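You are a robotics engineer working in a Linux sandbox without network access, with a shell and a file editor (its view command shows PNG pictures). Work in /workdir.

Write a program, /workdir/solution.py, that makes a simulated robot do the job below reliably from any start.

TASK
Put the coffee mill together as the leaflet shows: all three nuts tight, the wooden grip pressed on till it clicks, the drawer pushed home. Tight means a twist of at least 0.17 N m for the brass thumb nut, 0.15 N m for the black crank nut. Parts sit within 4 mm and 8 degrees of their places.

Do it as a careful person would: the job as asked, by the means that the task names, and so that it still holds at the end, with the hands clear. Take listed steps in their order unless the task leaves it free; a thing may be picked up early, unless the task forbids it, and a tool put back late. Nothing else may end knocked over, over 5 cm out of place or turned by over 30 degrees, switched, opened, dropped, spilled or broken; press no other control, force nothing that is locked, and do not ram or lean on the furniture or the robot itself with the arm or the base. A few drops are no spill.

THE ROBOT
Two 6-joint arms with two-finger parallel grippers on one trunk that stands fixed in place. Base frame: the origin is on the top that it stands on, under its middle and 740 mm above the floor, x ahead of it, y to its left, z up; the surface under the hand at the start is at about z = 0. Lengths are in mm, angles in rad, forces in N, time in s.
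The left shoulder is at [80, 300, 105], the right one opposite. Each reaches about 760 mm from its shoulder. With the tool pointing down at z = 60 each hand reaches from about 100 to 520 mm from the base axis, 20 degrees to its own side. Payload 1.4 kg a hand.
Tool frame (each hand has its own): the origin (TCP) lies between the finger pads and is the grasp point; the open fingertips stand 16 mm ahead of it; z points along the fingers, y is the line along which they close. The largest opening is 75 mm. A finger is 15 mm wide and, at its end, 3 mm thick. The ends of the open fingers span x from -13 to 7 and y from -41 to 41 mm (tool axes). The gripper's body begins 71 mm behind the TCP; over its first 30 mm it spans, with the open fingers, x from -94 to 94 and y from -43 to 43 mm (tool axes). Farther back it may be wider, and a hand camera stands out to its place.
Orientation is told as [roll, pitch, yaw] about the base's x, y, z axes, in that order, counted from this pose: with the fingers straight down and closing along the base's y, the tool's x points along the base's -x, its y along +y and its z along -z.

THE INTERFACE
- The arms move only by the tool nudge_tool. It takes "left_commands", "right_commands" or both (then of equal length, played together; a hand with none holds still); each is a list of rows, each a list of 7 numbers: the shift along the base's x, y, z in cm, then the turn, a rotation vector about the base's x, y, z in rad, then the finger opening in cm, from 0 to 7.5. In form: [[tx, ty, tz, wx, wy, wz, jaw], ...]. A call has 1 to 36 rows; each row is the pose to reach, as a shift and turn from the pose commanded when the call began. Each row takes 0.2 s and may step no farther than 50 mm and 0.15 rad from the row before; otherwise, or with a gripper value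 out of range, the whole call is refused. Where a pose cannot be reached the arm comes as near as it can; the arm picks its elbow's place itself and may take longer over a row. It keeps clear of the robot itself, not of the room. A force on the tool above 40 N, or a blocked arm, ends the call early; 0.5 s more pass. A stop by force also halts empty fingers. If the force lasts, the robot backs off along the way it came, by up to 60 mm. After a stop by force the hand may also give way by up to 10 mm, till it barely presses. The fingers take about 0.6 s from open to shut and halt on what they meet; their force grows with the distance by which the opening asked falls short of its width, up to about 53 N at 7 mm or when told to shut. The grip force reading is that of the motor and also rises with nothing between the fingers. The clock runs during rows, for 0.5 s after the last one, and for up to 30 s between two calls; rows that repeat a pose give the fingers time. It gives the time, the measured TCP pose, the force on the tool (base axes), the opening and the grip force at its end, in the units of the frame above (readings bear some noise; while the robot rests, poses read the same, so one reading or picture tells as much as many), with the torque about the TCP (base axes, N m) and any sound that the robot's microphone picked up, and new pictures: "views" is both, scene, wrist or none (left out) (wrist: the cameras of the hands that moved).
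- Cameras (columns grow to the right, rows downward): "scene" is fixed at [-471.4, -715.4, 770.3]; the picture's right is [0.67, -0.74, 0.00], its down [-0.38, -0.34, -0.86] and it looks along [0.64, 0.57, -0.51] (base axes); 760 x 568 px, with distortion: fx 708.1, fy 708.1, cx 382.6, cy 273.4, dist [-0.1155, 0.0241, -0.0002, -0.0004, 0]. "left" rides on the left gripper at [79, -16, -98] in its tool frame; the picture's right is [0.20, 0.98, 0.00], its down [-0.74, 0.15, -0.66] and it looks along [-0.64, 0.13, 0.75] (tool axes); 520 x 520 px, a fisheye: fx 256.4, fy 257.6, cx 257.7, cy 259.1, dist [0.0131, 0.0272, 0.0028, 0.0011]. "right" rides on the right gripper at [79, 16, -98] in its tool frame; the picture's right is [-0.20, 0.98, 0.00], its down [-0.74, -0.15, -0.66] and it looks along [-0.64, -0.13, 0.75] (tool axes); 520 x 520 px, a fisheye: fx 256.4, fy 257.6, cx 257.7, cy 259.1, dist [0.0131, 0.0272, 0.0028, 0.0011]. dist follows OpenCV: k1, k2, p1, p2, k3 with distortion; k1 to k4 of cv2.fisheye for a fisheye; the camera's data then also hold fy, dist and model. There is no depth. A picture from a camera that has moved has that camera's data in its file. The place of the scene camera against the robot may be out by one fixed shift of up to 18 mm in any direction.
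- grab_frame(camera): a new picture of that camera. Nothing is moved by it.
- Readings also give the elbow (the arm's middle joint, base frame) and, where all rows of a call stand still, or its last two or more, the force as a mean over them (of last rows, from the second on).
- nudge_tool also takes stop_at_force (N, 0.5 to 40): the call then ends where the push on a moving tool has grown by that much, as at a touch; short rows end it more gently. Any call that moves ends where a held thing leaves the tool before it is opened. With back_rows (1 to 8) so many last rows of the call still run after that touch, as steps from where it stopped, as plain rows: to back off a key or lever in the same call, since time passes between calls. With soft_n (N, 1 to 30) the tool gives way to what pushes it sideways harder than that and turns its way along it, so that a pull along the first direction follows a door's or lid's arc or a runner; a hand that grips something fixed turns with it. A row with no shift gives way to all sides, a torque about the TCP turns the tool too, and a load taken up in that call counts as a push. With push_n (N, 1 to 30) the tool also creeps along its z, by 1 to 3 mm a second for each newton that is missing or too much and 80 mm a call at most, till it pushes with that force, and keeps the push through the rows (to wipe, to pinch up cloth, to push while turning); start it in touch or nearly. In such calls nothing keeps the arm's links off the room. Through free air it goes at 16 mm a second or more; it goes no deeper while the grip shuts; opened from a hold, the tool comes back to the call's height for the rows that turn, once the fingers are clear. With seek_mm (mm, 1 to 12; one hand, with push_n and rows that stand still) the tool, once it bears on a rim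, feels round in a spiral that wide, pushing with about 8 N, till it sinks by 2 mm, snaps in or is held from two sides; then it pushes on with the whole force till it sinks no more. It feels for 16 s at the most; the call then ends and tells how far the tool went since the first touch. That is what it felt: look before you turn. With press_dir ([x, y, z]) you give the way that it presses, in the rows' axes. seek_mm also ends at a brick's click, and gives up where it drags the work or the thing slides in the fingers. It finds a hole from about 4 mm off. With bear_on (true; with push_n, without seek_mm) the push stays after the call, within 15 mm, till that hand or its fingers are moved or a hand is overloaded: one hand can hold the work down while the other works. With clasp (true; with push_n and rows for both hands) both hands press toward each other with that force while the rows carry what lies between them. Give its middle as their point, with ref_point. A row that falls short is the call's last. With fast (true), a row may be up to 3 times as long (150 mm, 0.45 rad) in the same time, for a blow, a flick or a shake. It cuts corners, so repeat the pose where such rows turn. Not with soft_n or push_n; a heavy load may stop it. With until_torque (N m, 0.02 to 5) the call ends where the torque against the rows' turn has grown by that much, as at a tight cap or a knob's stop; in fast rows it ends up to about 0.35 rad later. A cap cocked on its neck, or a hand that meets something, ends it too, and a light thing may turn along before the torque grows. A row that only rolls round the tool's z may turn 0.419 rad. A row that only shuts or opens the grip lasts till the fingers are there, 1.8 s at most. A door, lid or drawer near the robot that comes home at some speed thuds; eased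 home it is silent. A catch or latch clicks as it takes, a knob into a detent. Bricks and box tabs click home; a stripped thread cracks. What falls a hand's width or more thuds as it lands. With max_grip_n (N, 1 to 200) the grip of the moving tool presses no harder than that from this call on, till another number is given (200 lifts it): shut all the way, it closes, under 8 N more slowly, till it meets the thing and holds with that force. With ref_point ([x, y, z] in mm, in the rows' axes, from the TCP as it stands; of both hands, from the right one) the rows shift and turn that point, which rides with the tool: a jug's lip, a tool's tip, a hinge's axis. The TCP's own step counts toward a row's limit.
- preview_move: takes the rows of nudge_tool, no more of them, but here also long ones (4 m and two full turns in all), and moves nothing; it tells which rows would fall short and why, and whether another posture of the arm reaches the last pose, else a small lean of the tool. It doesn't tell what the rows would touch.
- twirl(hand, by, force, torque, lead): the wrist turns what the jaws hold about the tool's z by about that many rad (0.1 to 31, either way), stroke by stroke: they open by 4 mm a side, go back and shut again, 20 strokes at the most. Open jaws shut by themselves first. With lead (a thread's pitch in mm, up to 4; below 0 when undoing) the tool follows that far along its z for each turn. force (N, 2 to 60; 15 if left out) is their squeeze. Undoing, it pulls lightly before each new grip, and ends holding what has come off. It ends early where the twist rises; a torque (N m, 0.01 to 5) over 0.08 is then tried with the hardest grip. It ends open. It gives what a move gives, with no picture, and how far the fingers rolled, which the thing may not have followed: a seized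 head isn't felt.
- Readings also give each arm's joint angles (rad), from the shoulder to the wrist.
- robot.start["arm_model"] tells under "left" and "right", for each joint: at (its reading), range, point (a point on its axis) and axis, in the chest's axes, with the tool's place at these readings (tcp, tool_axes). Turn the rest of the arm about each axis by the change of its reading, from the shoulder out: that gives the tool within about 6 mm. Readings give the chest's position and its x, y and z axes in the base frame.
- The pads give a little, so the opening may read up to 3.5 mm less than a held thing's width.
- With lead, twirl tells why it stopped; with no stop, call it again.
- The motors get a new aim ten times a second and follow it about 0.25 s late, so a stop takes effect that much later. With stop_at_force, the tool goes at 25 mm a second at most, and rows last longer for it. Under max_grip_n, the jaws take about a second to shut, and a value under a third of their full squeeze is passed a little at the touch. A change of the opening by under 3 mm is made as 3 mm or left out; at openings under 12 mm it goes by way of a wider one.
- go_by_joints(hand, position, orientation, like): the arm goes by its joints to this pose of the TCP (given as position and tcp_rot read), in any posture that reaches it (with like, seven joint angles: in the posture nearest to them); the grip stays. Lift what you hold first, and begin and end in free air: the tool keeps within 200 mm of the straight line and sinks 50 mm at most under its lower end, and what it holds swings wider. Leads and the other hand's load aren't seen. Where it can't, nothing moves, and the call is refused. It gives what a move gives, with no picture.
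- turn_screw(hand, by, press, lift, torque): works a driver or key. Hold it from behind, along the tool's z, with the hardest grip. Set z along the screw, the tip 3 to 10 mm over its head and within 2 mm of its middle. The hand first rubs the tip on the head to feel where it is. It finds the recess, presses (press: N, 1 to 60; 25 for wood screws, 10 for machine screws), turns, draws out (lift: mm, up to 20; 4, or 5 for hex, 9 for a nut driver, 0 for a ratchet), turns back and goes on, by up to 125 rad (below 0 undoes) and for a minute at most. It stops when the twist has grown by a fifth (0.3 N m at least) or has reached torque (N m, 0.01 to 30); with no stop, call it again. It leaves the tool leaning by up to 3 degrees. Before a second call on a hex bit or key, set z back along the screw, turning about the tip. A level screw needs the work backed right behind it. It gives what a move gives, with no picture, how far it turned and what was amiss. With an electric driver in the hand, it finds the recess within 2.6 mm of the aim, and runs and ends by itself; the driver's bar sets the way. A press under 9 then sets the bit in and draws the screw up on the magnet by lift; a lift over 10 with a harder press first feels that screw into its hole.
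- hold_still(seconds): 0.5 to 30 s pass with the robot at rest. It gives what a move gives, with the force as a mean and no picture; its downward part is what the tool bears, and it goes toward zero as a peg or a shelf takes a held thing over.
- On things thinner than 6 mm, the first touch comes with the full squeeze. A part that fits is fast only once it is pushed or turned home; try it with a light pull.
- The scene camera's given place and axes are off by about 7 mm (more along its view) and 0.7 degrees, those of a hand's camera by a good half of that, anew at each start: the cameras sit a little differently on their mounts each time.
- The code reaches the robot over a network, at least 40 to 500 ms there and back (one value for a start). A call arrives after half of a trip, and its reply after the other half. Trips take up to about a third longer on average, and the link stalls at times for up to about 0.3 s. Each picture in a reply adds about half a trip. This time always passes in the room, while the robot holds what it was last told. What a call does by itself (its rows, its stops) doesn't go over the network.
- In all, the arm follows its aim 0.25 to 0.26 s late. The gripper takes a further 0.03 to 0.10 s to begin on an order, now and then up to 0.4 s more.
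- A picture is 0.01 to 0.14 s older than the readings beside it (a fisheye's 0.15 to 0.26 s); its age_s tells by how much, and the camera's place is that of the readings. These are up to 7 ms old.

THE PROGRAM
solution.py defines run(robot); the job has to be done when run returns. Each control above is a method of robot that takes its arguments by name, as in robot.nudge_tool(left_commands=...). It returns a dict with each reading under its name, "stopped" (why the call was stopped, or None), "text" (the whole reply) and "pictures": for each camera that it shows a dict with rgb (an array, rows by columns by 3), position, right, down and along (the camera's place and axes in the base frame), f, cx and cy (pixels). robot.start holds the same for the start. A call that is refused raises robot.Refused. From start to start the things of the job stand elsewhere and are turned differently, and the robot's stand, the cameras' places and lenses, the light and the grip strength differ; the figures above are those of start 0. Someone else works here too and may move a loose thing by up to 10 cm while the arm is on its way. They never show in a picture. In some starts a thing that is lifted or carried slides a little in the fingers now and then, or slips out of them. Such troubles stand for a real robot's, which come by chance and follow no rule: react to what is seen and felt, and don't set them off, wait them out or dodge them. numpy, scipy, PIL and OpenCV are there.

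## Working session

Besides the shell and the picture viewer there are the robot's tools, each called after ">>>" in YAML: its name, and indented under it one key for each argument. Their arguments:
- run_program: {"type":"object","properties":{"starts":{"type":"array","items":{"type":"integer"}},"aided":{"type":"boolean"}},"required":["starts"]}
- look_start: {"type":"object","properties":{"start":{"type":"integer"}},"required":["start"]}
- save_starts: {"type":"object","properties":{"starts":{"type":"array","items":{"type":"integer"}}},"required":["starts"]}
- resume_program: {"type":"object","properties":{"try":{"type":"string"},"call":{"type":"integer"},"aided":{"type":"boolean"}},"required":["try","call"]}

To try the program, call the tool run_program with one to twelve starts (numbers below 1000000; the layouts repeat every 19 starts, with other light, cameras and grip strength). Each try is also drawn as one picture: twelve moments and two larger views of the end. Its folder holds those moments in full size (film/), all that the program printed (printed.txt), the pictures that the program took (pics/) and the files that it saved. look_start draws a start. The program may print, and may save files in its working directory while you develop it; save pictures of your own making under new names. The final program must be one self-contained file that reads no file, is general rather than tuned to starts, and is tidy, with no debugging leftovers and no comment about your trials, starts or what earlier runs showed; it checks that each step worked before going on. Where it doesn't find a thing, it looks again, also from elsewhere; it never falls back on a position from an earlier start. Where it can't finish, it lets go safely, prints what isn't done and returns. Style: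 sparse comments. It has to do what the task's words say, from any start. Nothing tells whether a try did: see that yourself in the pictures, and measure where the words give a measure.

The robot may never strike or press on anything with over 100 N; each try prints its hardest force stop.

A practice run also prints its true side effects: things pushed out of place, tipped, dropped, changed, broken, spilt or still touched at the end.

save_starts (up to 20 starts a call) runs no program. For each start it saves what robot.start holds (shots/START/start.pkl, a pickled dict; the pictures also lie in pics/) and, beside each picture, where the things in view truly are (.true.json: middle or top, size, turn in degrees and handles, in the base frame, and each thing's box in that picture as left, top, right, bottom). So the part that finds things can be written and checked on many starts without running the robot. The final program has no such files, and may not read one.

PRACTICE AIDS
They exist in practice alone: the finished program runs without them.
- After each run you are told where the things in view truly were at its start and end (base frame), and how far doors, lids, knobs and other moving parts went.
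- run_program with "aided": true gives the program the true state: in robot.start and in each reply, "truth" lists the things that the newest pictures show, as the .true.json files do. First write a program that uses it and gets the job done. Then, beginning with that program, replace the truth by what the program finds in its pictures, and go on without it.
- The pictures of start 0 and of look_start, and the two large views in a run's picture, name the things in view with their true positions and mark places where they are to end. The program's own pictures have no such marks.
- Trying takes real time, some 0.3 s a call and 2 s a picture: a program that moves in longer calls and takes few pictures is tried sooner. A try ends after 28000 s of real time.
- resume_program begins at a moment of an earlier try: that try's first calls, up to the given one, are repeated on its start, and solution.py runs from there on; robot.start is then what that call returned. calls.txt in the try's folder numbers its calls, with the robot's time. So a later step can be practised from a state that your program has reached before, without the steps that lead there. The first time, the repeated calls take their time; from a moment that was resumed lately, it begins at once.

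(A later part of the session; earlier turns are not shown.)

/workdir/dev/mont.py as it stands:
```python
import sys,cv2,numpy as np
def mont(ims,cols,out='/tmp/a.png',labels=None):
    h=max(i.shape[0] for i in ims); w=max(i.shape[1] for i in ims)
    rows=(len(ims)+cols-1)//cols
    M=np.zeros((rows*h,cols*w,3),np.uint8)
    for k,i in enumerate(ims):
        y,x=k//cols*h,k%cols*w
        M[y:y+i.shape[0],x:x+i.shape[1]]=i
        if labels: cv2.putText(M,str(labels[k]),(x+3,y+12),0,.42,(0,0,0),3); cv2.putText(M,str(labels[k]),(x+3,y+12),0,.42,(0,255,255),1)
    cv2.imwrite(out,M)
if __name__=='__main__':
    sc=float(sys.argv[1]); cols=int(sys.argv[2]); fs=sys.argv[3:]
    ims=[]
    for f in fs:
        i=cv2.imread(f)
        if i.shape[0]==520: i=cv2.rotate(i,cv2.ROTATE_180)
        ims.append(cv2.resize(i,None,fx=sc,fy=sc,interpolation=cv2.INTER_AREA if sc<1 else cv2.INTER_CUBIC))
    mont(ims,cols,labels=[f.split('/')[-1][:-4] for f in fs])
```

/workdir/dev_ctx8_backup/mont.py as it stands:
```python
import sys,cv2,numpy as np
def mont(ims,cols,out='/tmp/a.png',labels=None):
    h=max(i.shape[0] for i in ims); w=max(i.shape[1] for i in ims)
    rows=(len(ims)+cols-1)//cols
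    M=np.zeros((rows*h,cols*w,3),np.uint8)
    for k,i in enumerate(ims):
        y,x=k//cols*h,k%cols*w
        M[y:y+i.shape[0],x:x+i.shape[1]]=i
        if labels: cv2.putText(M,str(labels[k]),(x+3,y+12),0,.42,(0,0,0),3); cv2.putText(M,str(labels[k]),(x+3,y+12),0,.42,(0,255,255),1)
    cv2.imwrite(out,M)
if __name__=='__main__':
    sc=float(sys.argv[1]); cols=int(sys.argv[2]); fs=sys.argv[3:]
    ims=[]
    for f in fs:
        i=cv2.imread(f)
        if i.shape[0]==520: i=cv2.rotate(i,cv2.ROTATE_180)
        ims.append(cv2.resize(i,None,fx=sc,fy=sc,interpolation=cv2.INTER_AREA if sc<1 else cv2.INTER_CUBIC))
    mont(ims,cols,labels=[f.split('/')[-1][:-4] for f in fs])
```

```bash
cd /workdir/runs; ls 056_start9/pics | sed -n 1,400p | grep png | awk -F_ '$1>=55 && $1<=75' | tr '\n' ' '; ls 056_start16/pics | grep png | awk -F_ '$1>=85 && $1<=100' | tr '\n' ' '; sed -n '52,56p' 056_start9/trace.txt | cut -c1-420; python ../dev/mont.py 1 3 $(ls 056_start9/pics/*.png | awk -F'pics/' '{split($2,a,"_"); if (a[1]>=55 && a[1]<=62) print $0}' | head -3) $(ls 056_start16/pics/*.png | awk -F'pics/' '{split($2,a,"_"); if (a[1]>=87 && a[1]<=95) print $0}' | head -3)
```

```text
055_left.png 058_left.png 059_left.png 063_left.png 066_left.png 071_left.png 072_left.png 088_left.png 091_left.png 096_right.png 097_right.png 100_right.png 52 nudge_tool left (10, [-3.97, 2.95, -8.59, 0.09, 0.43, -0.66, 0.0]) {'views': 'wrist'} [168.1, 250.1, 60.6] [1.1, -0.1, 0.8] [0.06, -0.01, 0.01] 0.0 None {}
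53 nudge_tool left (4, [0.17, -0.15, -3.1, -0.02, -0.02, 0.01, 0.0]) {'views': 'none', 'stop_at_force': 22} [166.0, 248.9, 31.4] [1.1, -0.7, 0.8] [0.06, 0.0, 0.0] 0.0 None {}
54 nudge_tool left (4, [0.05, 0.15, -0.76, 0.02, -0.0, 0.01, 0.0]) {'views': 'none', 'stop_at_force': 13} [166.5, 248.9, 23.7] [3.4, 0.1, 2.4] [0.01, 0.03, -0.04] 0.0 None {}
55 nudge_tool left (5, [-1.63, -1.73, 0.06, -0.01, -0.0, 0.0, 0.0]) {'views': 'none', 'stop_at_force': 18} [160.5, 243.8, 24.1] [-1.1, 1.2, 4.0] [-0.43, -0.16, 0.2] 0.0 stopped in row 5 (left hand): the force on the tool changed by as much as was asked; the commanded pose now lies on the row's line, as far along as the tool got {'stopped in row 5 (left hand)': "the force on the tool changed by as much as was asked; t
56 nudge_tool left (6, [0.28, 0.51, 4.16, 0.0, -0.0, -0.01, 0.0]) {'views': 'none', 'stop_at_force': 22} [165.0, 247.0, 64.2] [-0.4, -0.3, -1.0] [-0.07, -0.01, 0.06] 0.0 None {}
```

View /tmp/a.png

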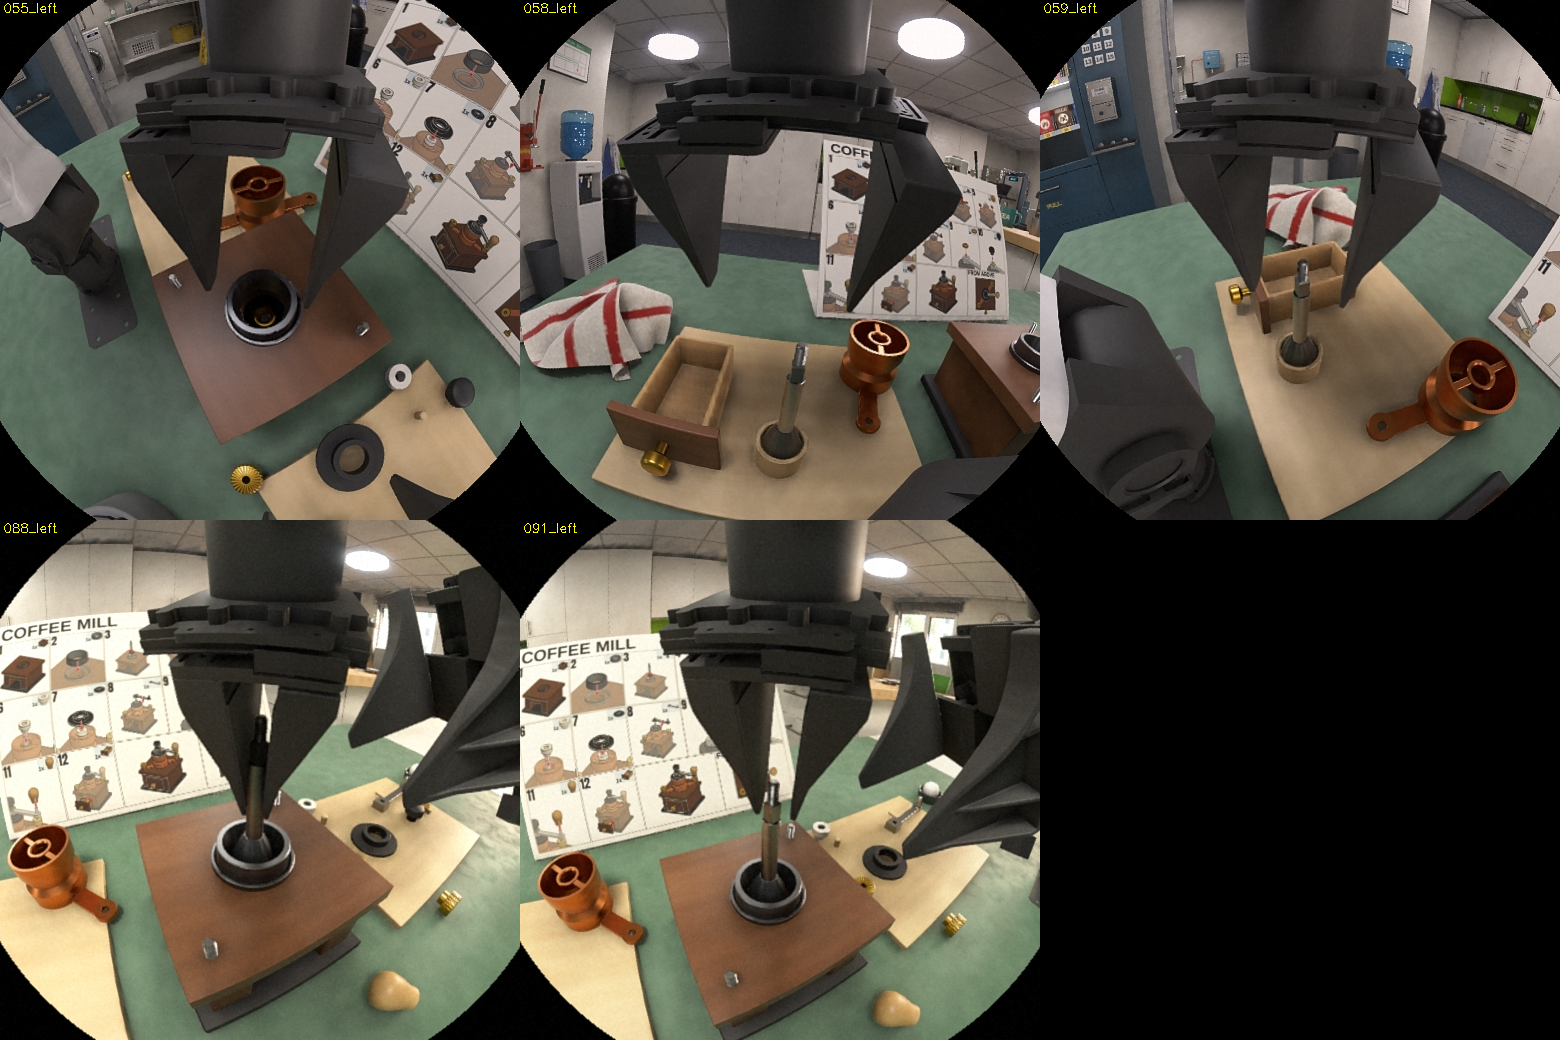

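```bash
cd /workdir/runs/056_start16; ls pics | grep png | awk -F_ '$1>=96 && $1<=135' | tr '\n' ' '; cd pics; python ../../../dev/mont.py 1 3 $(ls *.png | awk -F_ '$1>=102 && $1<=135' | head -6)
```

```text
096_right.png 097_right.png 100_right.png 101_right.png 103_right.png 109_left.png 111_left.png 112_left.png 115_right.png 116_right.png 117_right.png 118_right.png 119_right.png 120_right.png 122_right.png 123_right.png 124_right.png 126_left.png 128_left.png 129_left.png 130_left.png 131_left.png 132_left.png 133_left.png 134_left.png 
```

View /tmp/a.png

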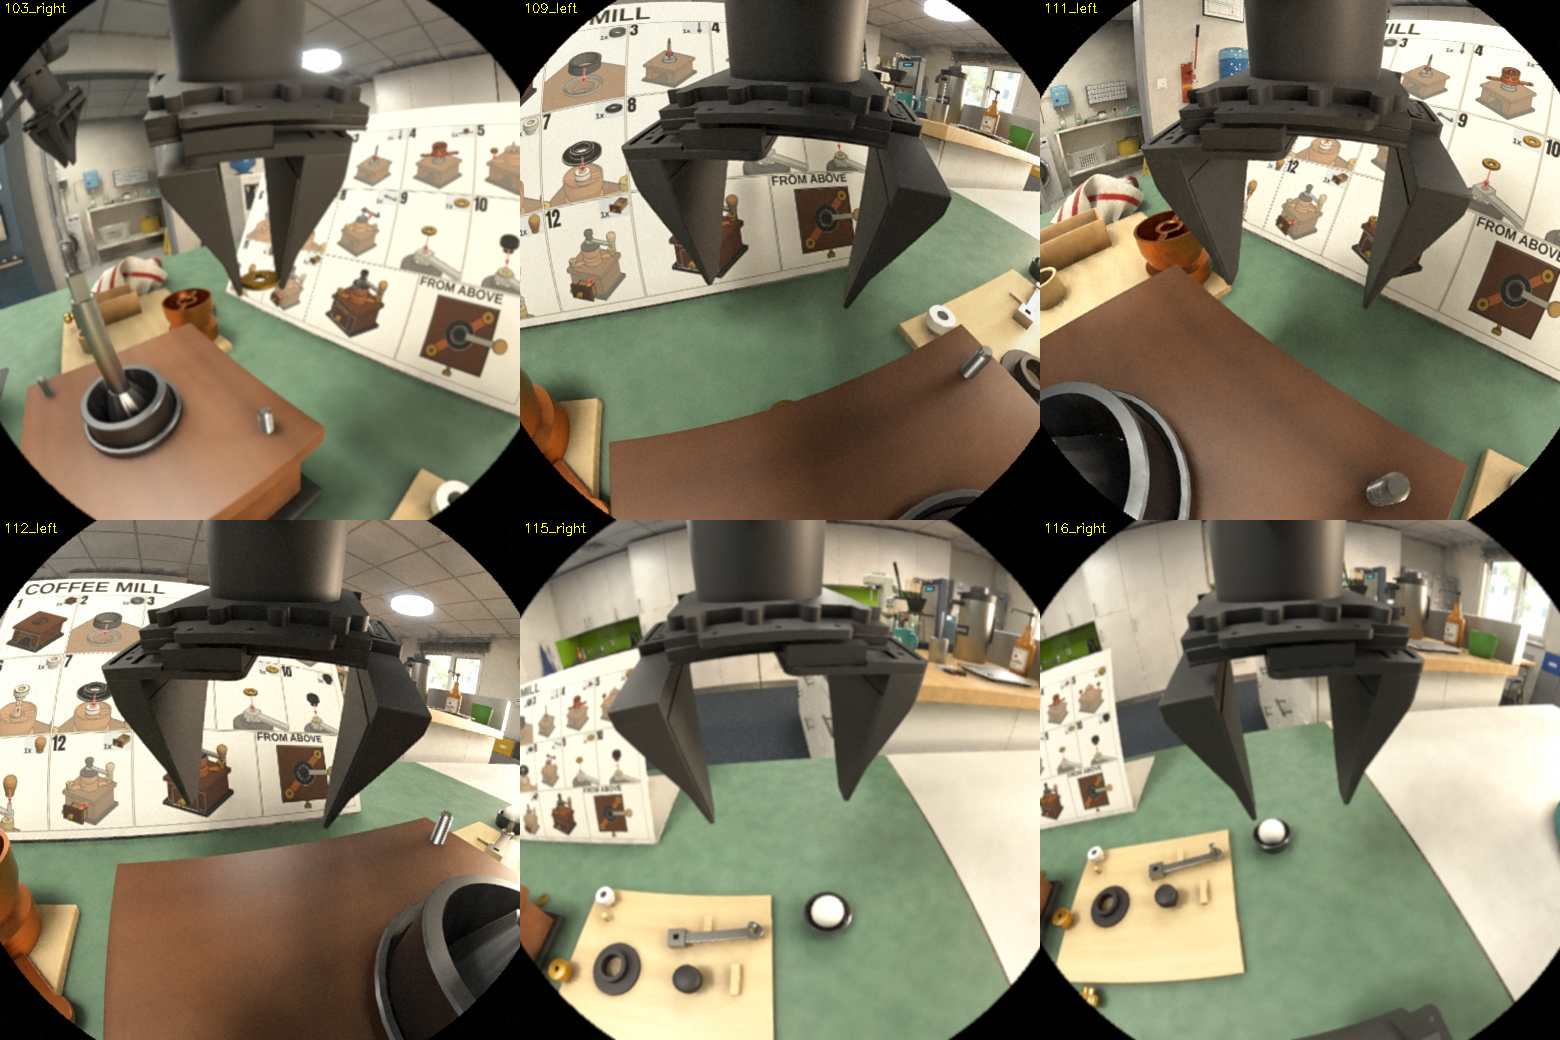

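```bash
cd /workdir/dev; for r in 9 3 11 14; do echo "#### $r"; grep -E "MISPL|nudge|shift|TROUBLE|locate|plan " ../runs/056_start$r/log.txt | sed -n '/MISPL/,$p' | if [ $r = 9 ]; then sed -n '/MISPLACED washer/,$p' | grep -v "plan \|NOT SEEN"; else grep -v "locate\|plan [wn]"; fi | sed 's/\.00//g; s/ {[^}]*}//g; s/  */ /g' | cut -c1-130 | head -34; done
```

```text
#### 9
[204] MISPLACED washer [122.29 131.17 88.63]
[208] locate washer [(0 0.55 1.79 1.79)] [([115 119 2] [0 3] -72 180)]
[208] shift washer 0.46 -> left [360. 369.32 0. ] 0 14.61 0.46 0 0
[220] locate washer [(0 0.61 3.25 3.25)] [([359 364 2] [0 3] 119 180)]
[220] shift washer 0.27 -> left [345. 159.32 0. ] 0 10.57 0.27 0 0
[234] locate washer [(0 0.57 2.80 2.80)] []
[234] shift washer 0.95 -> left [360. 369.32 0. ] 0 10.61 0.95 0 0
[248] locate washer [(0 0.59 3.01 3.01)] [([359 366 2] [0 3] 128 180)]
[248] shift washer 0.76 -> left [345. 159.32 0. ] 0 10.55 0.76 0 0
[263] locate washer [(0 0.58 2.84 2.84)] [([345 158 2] [0 3] 67 180)]
[263] shift washer 0.55 -> left [360. 369.32 0. ] 0 10.61 0.55 0 0
[276] locate washer [(0 0.60 3.16 3.16)] [([360 365 2] [0 3] 132 180)]
[276] shift washer 1 -> left [345. 159.32 0. ] 0 10.54 1 0 0
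[290] locate washer [(0 0.56 2.84 2.84)] []
[290] shift washer 0.32 -> left [360. 369.32 0. ] 0 10.57 0.32 0 0
[303] TROUBLE the washer could not be stood up
[306] locate washer [(0 0.58 2.96 2.96)] []
[306] shift washer 1.27 -> left [345. 159.32 0. ] 0 10.52 1.27 0 0
[320] locate washer [(0 0.57 2.86 2.86)] [([344 155 2] [0 3] 75 180)]
[320] shift washer 0.34 -> left [360. 369.32 0. ] 0 10.56 0.34 0 0
[333] locate washer [(0 0.61 3.22 3.22)] [([360 366 2] [0 3] 126 180)]
[333] shift washer 1.23 -> left [ 229.24 -195.68 16. ] -20 6.70 21.23 20 0
[349] locate washer [(0 0.53 2.56 2.56)] [([228 -196 18] [16 19] 112 180)]
[362] locate bush [(0 0.66 3.44 3.44) (63 0.42 1.58 1.58) (90 0.36 1.36 1.36) (180 0.27 0.62 0.62)] [([290 18 9] [0 17] 140 0)]
[373] MISPLACED bush [206.24 209.48 57.88]
[375] locate bush [(0 0.71 3.32 3.32) (90 0.38 1.08 1.08) (63 0.36 0.97 0.97) (180 0.25 0.35 0.35)] [([204 214 9] [0 17] 132 0)]
#### 3
[50] MISPLACED spindle [292.45 178.12 35. ]
[52] shift spindle 97.86 -> left [315. 367.65 8. ] 90 8.62 7.86 7.86 97.86
[65] plan spindle left 7.93 26.92 70 [-11.06 0. 62.15]
[96] MISPLACED washer [178.16 39.33 40.62]
[98] shift washer 0.05 -> right [ 280.96 -242.35 16. ] 0 14.25 0.05 0 0
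[130] plan cap right 2.06 30.44 30 [-2.17 0. 18.66]
[139] MISPLACED cap [358.42 64.7 85.82]
[141] plan cap left 5.67 20.53 20 [ 1.33 0. 23.33]
#### 11
[48] MISPLACED spindle [251.71 188.94 35. ]
[49] shift spindle 104.01 -> left [150. 36.59 0. ] 115 6.51 14.46 10.99 104.01
[62] plan spindle right 8.55 41.44 55 [ 9.09 0. 64.81]
[91] MISPLACED washer [214.28 71.36 87.62]
[95] shift washer 0.37 -> right [ 283.77 -243.41 16. ] 0 14.88 0.37 0 0
[125] plan cap right 1.92 30.74 30 [-2.17 0. 18.66]
[136] MISPLACED cap [257.1 148.41 80.54]
[140] plan cap left 3.37 29.61 30 [-4.46 0. 25.43]
#### 14
[49] MISPLACED spindle [214.25 242.63 35. ]
[50] plan spindle left 1.82 19.66 20 [-1.81 0. 71.6 ]
[80] MISPLACED washer [170.22 73.35 79. ]
[82] shift washer 0.75 -> right [ 277.9 -243.89 16. ] 0 11.19 0.75 0 0
[116] shift cap 178.27 -> right [ 210. -188.89 8. ] 150 10.26 30.63 54 96
[129] plan cap left 5.31 46.13 50 [ 5.16 0. 21.59]
[140] MISPLACED cap [263.35 -7.01 92.61]
[145] plan cap right 2.84 39.27 40 [-2.52 0. 18.41]
```

```bash
cd /workdir/dev; ls; wc -l *.py | tail -50; md5sum final_v1.py ../solution.py
```

```text
arm.py
ba.py
build.py
calib.py
cam.py
col.pkl
dev.py
dry
e1.py
e10.py
e11.py
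e12.py
e13.py
e14.py
e15.py
e16.py
e17.py
e18.py
e19.py
e2.py
e20.py
e21.py
e22.py
e23.py
e24.py
e25.py
e26.py
e27.py
e28.py
e29.py
e3.py
e30.py
e31.py
e32.py
e33.py
e34.py
e4.py
e5.py
e6.py
e7.py
e8.py
e9.py
ed.py
ex4.py
fb.py
final_v1.py
find.py
finger.pkl
handle.py
job.py
kin.py
lg
m1.py
m2.py
m3.py
m4.py
m5.py
modules.txt
mont.py
objs0.pkl
off.py
old
parts.py
plan.py
plot.py
py
rp.py
seg.sh
shp.py
smoke.py
solids.py
st
survey.py
t1.py
t10.py
t10b.py
t11.py
t12.py
t13.py
t14.py
t15.py
t16.py
t17.py
t18.py
t19.py
t2.py
t20.py
t21.py
t22.py
t23.py
t24.py
t25.py
t26.py
t27.py
t28.py
t29.py
t3.py
t30.py
t31.py
t32.py
t33.py
t34.py
t35.py
t36.py
t37.py
t38.py
t39.py
t4.py
t40.py
t41.py
t42.py
t43.py
t44.py
t45.py
t46.py
t47.py
t48.py
t49.py
t5.py
t50.py
t51.py
t52.py
t53.py
t54.py
t55.py
t56.py
t57.py
t58.py
t6.py
t7.py
t8.py
t9.py
tools.py
v1
view.py
w
wb.py
wb0.pkl
wb1.pkl
wb2.pkl
wb2.py
world.py
x1.py
x2.py
x3.py
x4.py
x5.py
x6.py
    17 t28.py
     7 t29.py
    52 t3.py
     9 t30.py
     6 t31.py
     8 t32.py
    26 t33.py
    22 t34.py
    15 t35.py
    11 t36.py
     7 t37.py
     6 t38.py
    16 t39.py
    13 t4.py
    14 t40.py
    24 t41.py
    13 t42.py
     7 t43.py
    10 t44.py
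    12 t45.py
    23 t46.py
    17 t47.py
     8 t48.py
    21 t49.py
    13 t5.py
     9 t50.py
    15 t51.py
    14 t52.py
     4 t53.py
    10 t54.py
    16 t55.py
    18 t56.py
    12 t57.py
    16 t58.py
    20 t6.py
    22 t7.py
     9 t8.py
    22 t9.py
    36 tools.py
   163 view.py
    53 wb.py
    22 wb2.py
    91 world.py
     4 x1.py
     6 x2.py
    20 x3.py
    22 x4.py
    22 x5.py
    24 x6.py
  9099 total
6f16718e98e779eb3516a537609bddc4  final_v1.py
946661e1978d97c29bebdb032fcbcebb  ../solution.py
```

```bash
cd /workdir/dev; cat handle.py
```

```text
SIDE_TILT = dict(cap=96)
TOUCH = np.zeros(3)


class Handler(Lookout):
    """Takes things up, stands them up and passes them from one hand to the other by way of the table."""

    def go(self, arm, T, **free):
        arm.travel(arm.solve(T), self.airspace(arm), look=True)
        return self.observe(arm, search=bool(arm.held), **free)

    def go_to_mill(self, arm, T, **free):
        score = self.go(arm, T, boards=False, **free).score
        #D note('at mill', score['body'])
        if score['body'] is not None and score['body'] < 0.15:
            raise Trouble('the mill is no longer where it was seen')
        return score

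    def pick(self, name, plan):
        arm, world, width, sort = self.use(plan.arm), self.world, plan.grasp.width, kind(name)
        was = world.things[name]
        leeway = {name: np.minimum(world.leeway(sort, was) / 2, [3, 3, 2, 0.04, 0.04, 0.1])}
        world.perched.discard(name)
        arm.jaw = min(width + 36, 75)
        view, score = self.go(arm, backed(plan.pick, 40), **leeway)
        if score[name] is not None and score[name] < 0.35:
            guesses = [shifted(was, rz(2.4 * k)[:, 0] * 3.5 * k ** 0.5) for k in range(16)]
            world.things[name] = best_guess([view], sort, guesses, leeway[name])[1]
            view, score = self.observe(arm, **leeway)
        if score[name] is not None and score[name] < 0.27:
            raise Trouble(f'the {LABELS[sort]} is no longer where it was seen')

        def target():
            T = shifted(plan.pick, middle(name, world.things[name]) - middle(name, was))
            if LOOKS[sort][2]:
                T = world.grounded(name, world.things[name]) @ inv(was) @ plan.pick
            return shifted(T, UP * (-1.3 if plan.grasp is OFF_THE_GROUND else 0.7))

        T, arm.jaw = target(), opened(width)
        arm.line(backed(T, 18))
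        if arm.slide(T, 4, look=sort == 'washer', stop_at_force=14) and apart(arm.tool, T)[0] > 5:
            raise arm.bump(f'the fingers met something on their way to the {LABELS[sort]}')
        if sort == 'washer':
            self.observe(arm, **leeway)
            arm.settle(target(), 1.1)
        else:
            arm.settle(T, 2.0, 2)
        arm.set_jaw(0, 60, look=True)
        #D note('gripped', name, arm.gap, width, change(T, arm.tool))
        if not (width - 4.5 if plan.grasp.tilt is not None else 2) < arm.gap < width + 2.5:
            raise Trouble(f'the {LABELS[sort]} was missed')
        if LOOKS[sort][2] == 360 and plan.grasp.tilt is not None:
            held = world.things[name] @ plan.grasp.pose
            square = np.cross(held[:3, 1], arm.tool[:3, 1])
            world.things[name] = moved(world.things[name], np.r_[0, 0, 0, square], apply(arm.tool, PADS))
        self.observe(arm, **leeway)
        part = min(spun(sort, world.things.pop(name), np.eye(4), 2), key=lambda U: apart(U @ plan.grasp.pose, arm.tool)[1])
        grasp = inv(part) @ arm.tool
        arm.hold(name, grasp @ pose(p=(0, apply(inv(grasp), plan.grasp.pose[:3, 3])[1], 0)))
        #D note('in hand', change(inv(plan.grasp.pose), inv(arm.grasp)), apply(inv(arm.tool) @ part, plan.grasp.pose[:3, 3])[1])
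        start = arm.tool
        if arm.slide(shifted(start, UP * max(45, self.way_out(arm))), 8, stop_at_force=22) not in (None, OUT_OF_REACH):
            arm.slide(start, 4, stop_at_force=25)
            arm.lost[name] = start @ inv(arm.grasp)
            arm.release(7)
            raise arm.bump(f'the {LABELS[sort]} does not come up')
        return arm

    def way_out(self, arm):
        """How far the held part has to rise to be off the spindle or a stud."""
        sort, (x, y, z) = kind(arm.held), apply(inv(self.world.things['body']), arm.part[:3, 3])
        on_axis = sort in ('spindle', 'hopper', 'bush', 'cover', 'crank') and np.hypot(x, y) < 15
        return SEATS[sort].height + SEATS[sort].way + 14 - z if on_axis else 0

    def put_down(self, arm, T, spot):
        name = arm.held
        self.go(arm, shifted(T, 45 * UP))
        T = set_on(kind(name), T, arm.grasp, spot)
        arm.line(shifted(T, 8 * UP), 8)
        arm.slide(shifted(T, -0.7 * UP), 2, push=TOUCH, stop_at_force=13)
        #D note('put down', name, change(T, arm.tool), np.degrees(tilt_of(arm.part)))
        if arm.tool[2, 3] > T[2, 3] + 9:
            raise arm.bump(f'something lies where the {LABELS[kind(name)]} was to be put down')
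        self.world.set_down(name, arm.part)
        arm.release(5)
        arm.line(shifted(arm.tool, 45 * UP), 8)

    def spots(self, name, near):
        """Level, open places on the boards and between them, the best first."""
        world, radius = self.world, min(SHAPES[kind(name)].radius, 40)
        grid = columns((150, world.boards[0][1, 3] - 90), (430, world.boards[1][1, 3] + 90), 15).reshape(-1, 3)
        grid[:, 2] = world.support(grid)
        around = grid[:, None] + (radius + 14) * np.array([rz(a)[:, 0] for a in np.arange(8) * np.pi / 4])
        grid = grid[np.ptp(world.support(around), axis=1) == 0]
        room = Obstacles(self.scene(name)).distances(grid + 12 * UP, slice(3, None)).min(0) - radius
        tall = Obstacles(world.bulk(name)).distances(grid + 70 * UP).min(0)
        cost = np.linalg.norm(grid - near, axis=1) / 200 + (55 / np.maximum(room, 1)) ** 2 + (90 / np.maximum(tall, 1)) ** 2
        found = []
        for k in np.argsort(cost):
            if room[k] > 18 and all(np.linalg.norm(grid[k] - spot) > 55 for spot in found):
                found.append(grid[k])
        return found[:14]

    def stands(self, name, near):
        """Places where a part can stand upright and be taken again."""
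        return [T[:3, 3] for T in self.world.holders(name)] or self.spots(name, near)

    def has_room(self, name, T):
        """Whether a part can lie at T, on level ground and clear of other things."""
        balls = carry(T, load_balls(kind(name)))
        return np.ptp(self.world.support(balls[:, :3])) == 0 and Obstacles(self.scene(name)[3:]).clearance(balls) > 14

    def plan_shift(self, name, start, rest, spot, endings):
        """A carry that leaves the part on the spot, resting at a tilt (degrees), handy for the next hand if it can."""
        sort, obstacles = kind(name), Obstacles(self.scene(name))
        righting = [(arm, grasp) for arm in self.arms for grasp in grasps(sort, (-50, 50), (11,))]
        leans, low, high = ((0,), -72, 72) if name == 'spindle' and not rest else ((0, 7, 14), -52, 56)

        def ends(grasp):
            level = grasp.tilt - np.sign(grasp.tilt) * rest
            tilts = {np.sign(level) * max(abs(level) - lean, 0) for lean in (leans if abs(level) > 30 else (0,))}
            return [set_on(sort, pose(hand_frame(yaw, np.radians(tilt))), grasp.pose, spot)
                    for tilt in tilts if low < tilt < high for yaw in np.arange(18) * np.pi / 9]

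        def cost(arm, T, grasp):
            place, part = place_cost(arm, T, grasp.width, obstacles, 45 * UP), T @ inv(grasp.pose)
            if place and (LOOKS[sort][2] or rest > 30):
                picks = (best_pick(a, sort, part, g, obstacles)[0] for a, g, *_ in (endings if LOOKS[sort][2] else righting))
                place = self.has_room(name, part) and place + min([*filter(None, picks), 8])
            return place + ((np.degrees(tilt_of(part)) - rest) / 12) ** 2 if place else None

        choices = grasps(sort, range(-40, 51, 10) if LOOKS[sort][2] else range(-175, 180, 5), (8, 11))
        return plan_carry(self.arms, sort, start, choices, ends, cost, obstacles)

    def plan_lift_out(self, name, start, spot):
        sort, obstacles = kind(name), Obstacles(self.scene(name))

        def ends(grasp):
            return [set_on(sort, pose(rz(yaw)) @ start @ grasp.pose, grasp.pose, spot) for yaw in np.arange(12) * np.pi / 6]

        def cost(arm, T, grasp):
            return place_cost(arm, T, grasp.width, obstacles, 45 * UP) if self.has_room(name, T @ inv(grasp.pose)) else None

        return plan_carry(self.arms, sort, start, rough_grasps(sort, start), ends, cost, obstacles)

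    def plan_nudge(self, name, start):
        """A hand, its pose and its way for a push with shut fingertips that leaves a part more in the open."""
        world, centre, tips = self.world, middle(name, start), hand_balls(0)
        balls, part = carry(start, load_balls(kind(name))), Obstacles(placed(BULK[kind(name)], start))
        obstacles, others = Obstacles(self.scene(name)), Obstacles(self.scene(name)[3:])
        ground, tight = world.support(balls[:, :3]).max(), min(others.clearance(balls), 3) - 1.5

        def is_free(way):
            stages = [balls + [*way * share, 0] for share in (0.15, 0.35, 0.65, 1)]
            return all(others.clearance(P) > tight and world.support(P[:, :3]).max() <= ground for P in stages)

        def behind(R, way):
            P = tips[:, :3] @ R.T
            low = np.argmin(P[:, 2] - tips[:, 3])
            T = pose(R, vec(*centre[:2], ground + tips[low, 3]) - P[low])
            while part.clearance(carry(T, tips), 6) < 6:
                T = shifted(T, -3 * unit(way))
            return T

        def cost(option):
            arm, T, way = option
            stages = [4 * UP, way / 2 + 4 * UP, way + 4 * UP, 40 * UP, way + 40 * UP]
            return total(strain(arm, shifted(T, by), [0], obstacles, 2) for by in stages)

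        frames = [rz(yaw) @ ry(-tilt) @ rx(lean) @ DOWN for yaw in np.arange(12) * np.pi / 6 for tilt in (0, 0.35, 0.7)
                  for lean in (0, 0.4, -0.4, 0.75, -0.75)]
        ways = [rz(angle)[:, 0] * far for angle in np.arange(16) * np.pi / 8 for far in (22, 40, 70, 100)]
        ways = sorted(filter(is_free, ways), key=lambda way: np.linalg.norm(way) / 5 - others.clearance(balls + [*way, 0], 55))
        for way in ways * int(ground < TOP):
            poses = [behind(R, way) for R in frames]
            _, best = cheapest([(arm, T, way) for arm in self.arms for T in poses], cost)
            if best:
                return best
        return None

    def nudge(self, name, arm, T, way):
        #D note('nudge', name, arm.side, way, np.degrees(np.arccos(-T[2, 2])), T[2, 1])
        self.use(arm).jaw = 0
        self.go(arm, shifted(T, 40 * UP))
        arm.line(shifted(T, 9 * UP), 8)
        arm.slide(shifted(T, (-1 if name == 'washer' else 2.5) * UP), 2, push=TOUCH, stop_at_force=13)
        start = arm.tool
        arm.slide(shifted(start, way), 5, push=TOUCH, stop_at_force=18)
        gone = change(start, arm.tool)[:3] * [1, 1, 0]
        #D note('   nudged', change(T, start), gone, arm.reply['stopped'], arm.get('contact_force'))
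        self.world.things[name] = shifted(self.world.things[name], 0.7 * gone)
        arm.line(shifted(arm.tool, 40 * UP - 4 * unit(way)), 8)

    def shift(self, name, endings):
        """Carries a part one stage nearer to standing where it can be taken for one of the endings."""
        sort, start, obstacles = kind(name), self.world.things[name], Obstacles(self.scene(name))
        tilt, here = np.degrees(tilt_of(start)), middle(name, start)
        far = vec(330, here[1] / 2, 0)
        spots = self.stands(name, here)
        open_ground = [spot for spot in self.spots(name, far) if np.linalg.norm(spot - here) > 35]

        def handy(spot):
            stands = [flat(*spot[:2], yaw, spot[2]) for yaw in np.radians(np.arange(0, LOOKS[sort][2] or 1, 45))]
            return any(best_pick(arm, sort, T, grasp, obstacles)[0] for arm, grasp, *_ in endings for T in stands)

        def plans():
            if tilt < 125:
                yield from ((self.plan_shift(name, start, 0, spot, endings), spot) for spot in spots if handy(spot))
            if 30 < tilt < 125:
                yield from ((self.plan_shift(name, start, 0, spot, endings), spot) for spot in spots + self.stands(name, far)[:4] if not handy(spot))
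            for rest in [SIDE_TILT.get(sort, 90), tilt] if tilt > 125 else [tilt]:
                found = [(self.plan_shift(name, start, rest, spot, endings), spot) for spot in open_ground[:5]]
                yield from sorted((f for f in found if f[0]), key=lambda f: f[0].cost)
            yield from ((self.plan_lift_out(name, start, spot), spot) for spot in open_ground[:4])

        for plan, spot in plans():
            if plan:
                #D note('shift', name, tilt, '->', plan.arm.side, spot, plan.grasp.tilt, plan.cost, np.degrees(np.arccos(-plan.pick[2, 2])), np.degrees(np.arccos(-plan.place[2, 2])), np.degrees(tilt_of(plan.place @ inv(plan.grasp.pose))))
                return self.put_down(self.pick(name, plan), plan.place, spot)
        push = self.plan_nudge(name, start)
        if not push:
            raise Trouble(f'the {LABELS[sort]} lies where it cannot be taken')
        return self.nudge(name, *push)

    def fetch(self, name, planner):
        """Takes a part up as planner(start) plans, once it lies so that there is such a plan."""
        for _ in range(7):
            plan = planner(self.locate(name))
            if plan:
                #D note('plan', name, plan.arm.side, plan.cost, np.degrees(np.arccos(-plan.pick[2, 2])), np.degrees(np.arccos(-plan.place[2, 2])), plan.grasp.pose[:3, 3])
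                self.pick(name, plan)
                return plan
            endings = filter(None, (planner(None, [arm], [grasp]) for arm in self.arms for grasp in grasps(kind(name))))
            endings = sorted(endings, key=lambda plan: plan.cost)
            if not endings:
                raise Trouble(f'no hand can bring the {LABELS[kind(name)]} to its place')
            self.shift(name, [plan for plan in endings[:8] if plan.cost < endings[0].cost + 4])
        raise Trouble(f'the {LABELS[kind(name)]} could not be stood up')

    def lay_aside(self, arm):
        """Puts down whatever the hand holds."""
        name, tilt = arm.held, np.degrees(tilt_of(pose(arm.grasp[:3, :3] @ DOWN)))
        sort, obstacles = kind(name), Obstacles(self.scene())
        self.use(arm)
        for spot in (spot + drop * UP for drop in (0, 3, 7) for spot in self.stands(name, arm.tool[:3, 3] * [1, 1, 0])):
            upright = [set_on(sort, pose(rz(yaw)) @ arm.grasp, arm.grasp, spot) for yaw in np.arange(18) * np.pi / 9]
            plain = [set_on(sort, pose(hand_frame(yaw, lean)), arm.grasp, spot) for yaw in np.arange(18) * np.pi / 9 for lean in (0.2, 0.6)]
            for ends in (upright, plain)[:1 + (tilt > 35)]:
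                ends = [T for T in ends if self.world.holders(name) or self.has_room(name, T @ inv(arm.grasp))]
                _, T = cheapest(ends, lambda T: place_cost(arm, T, arm.gap, obstacles, 45 * UP))
                if T is not None:
                    return self.put_down(arm, T, spot)
        raise Trouble(f'there is no place to put the {LABELS[sort]} down')
```

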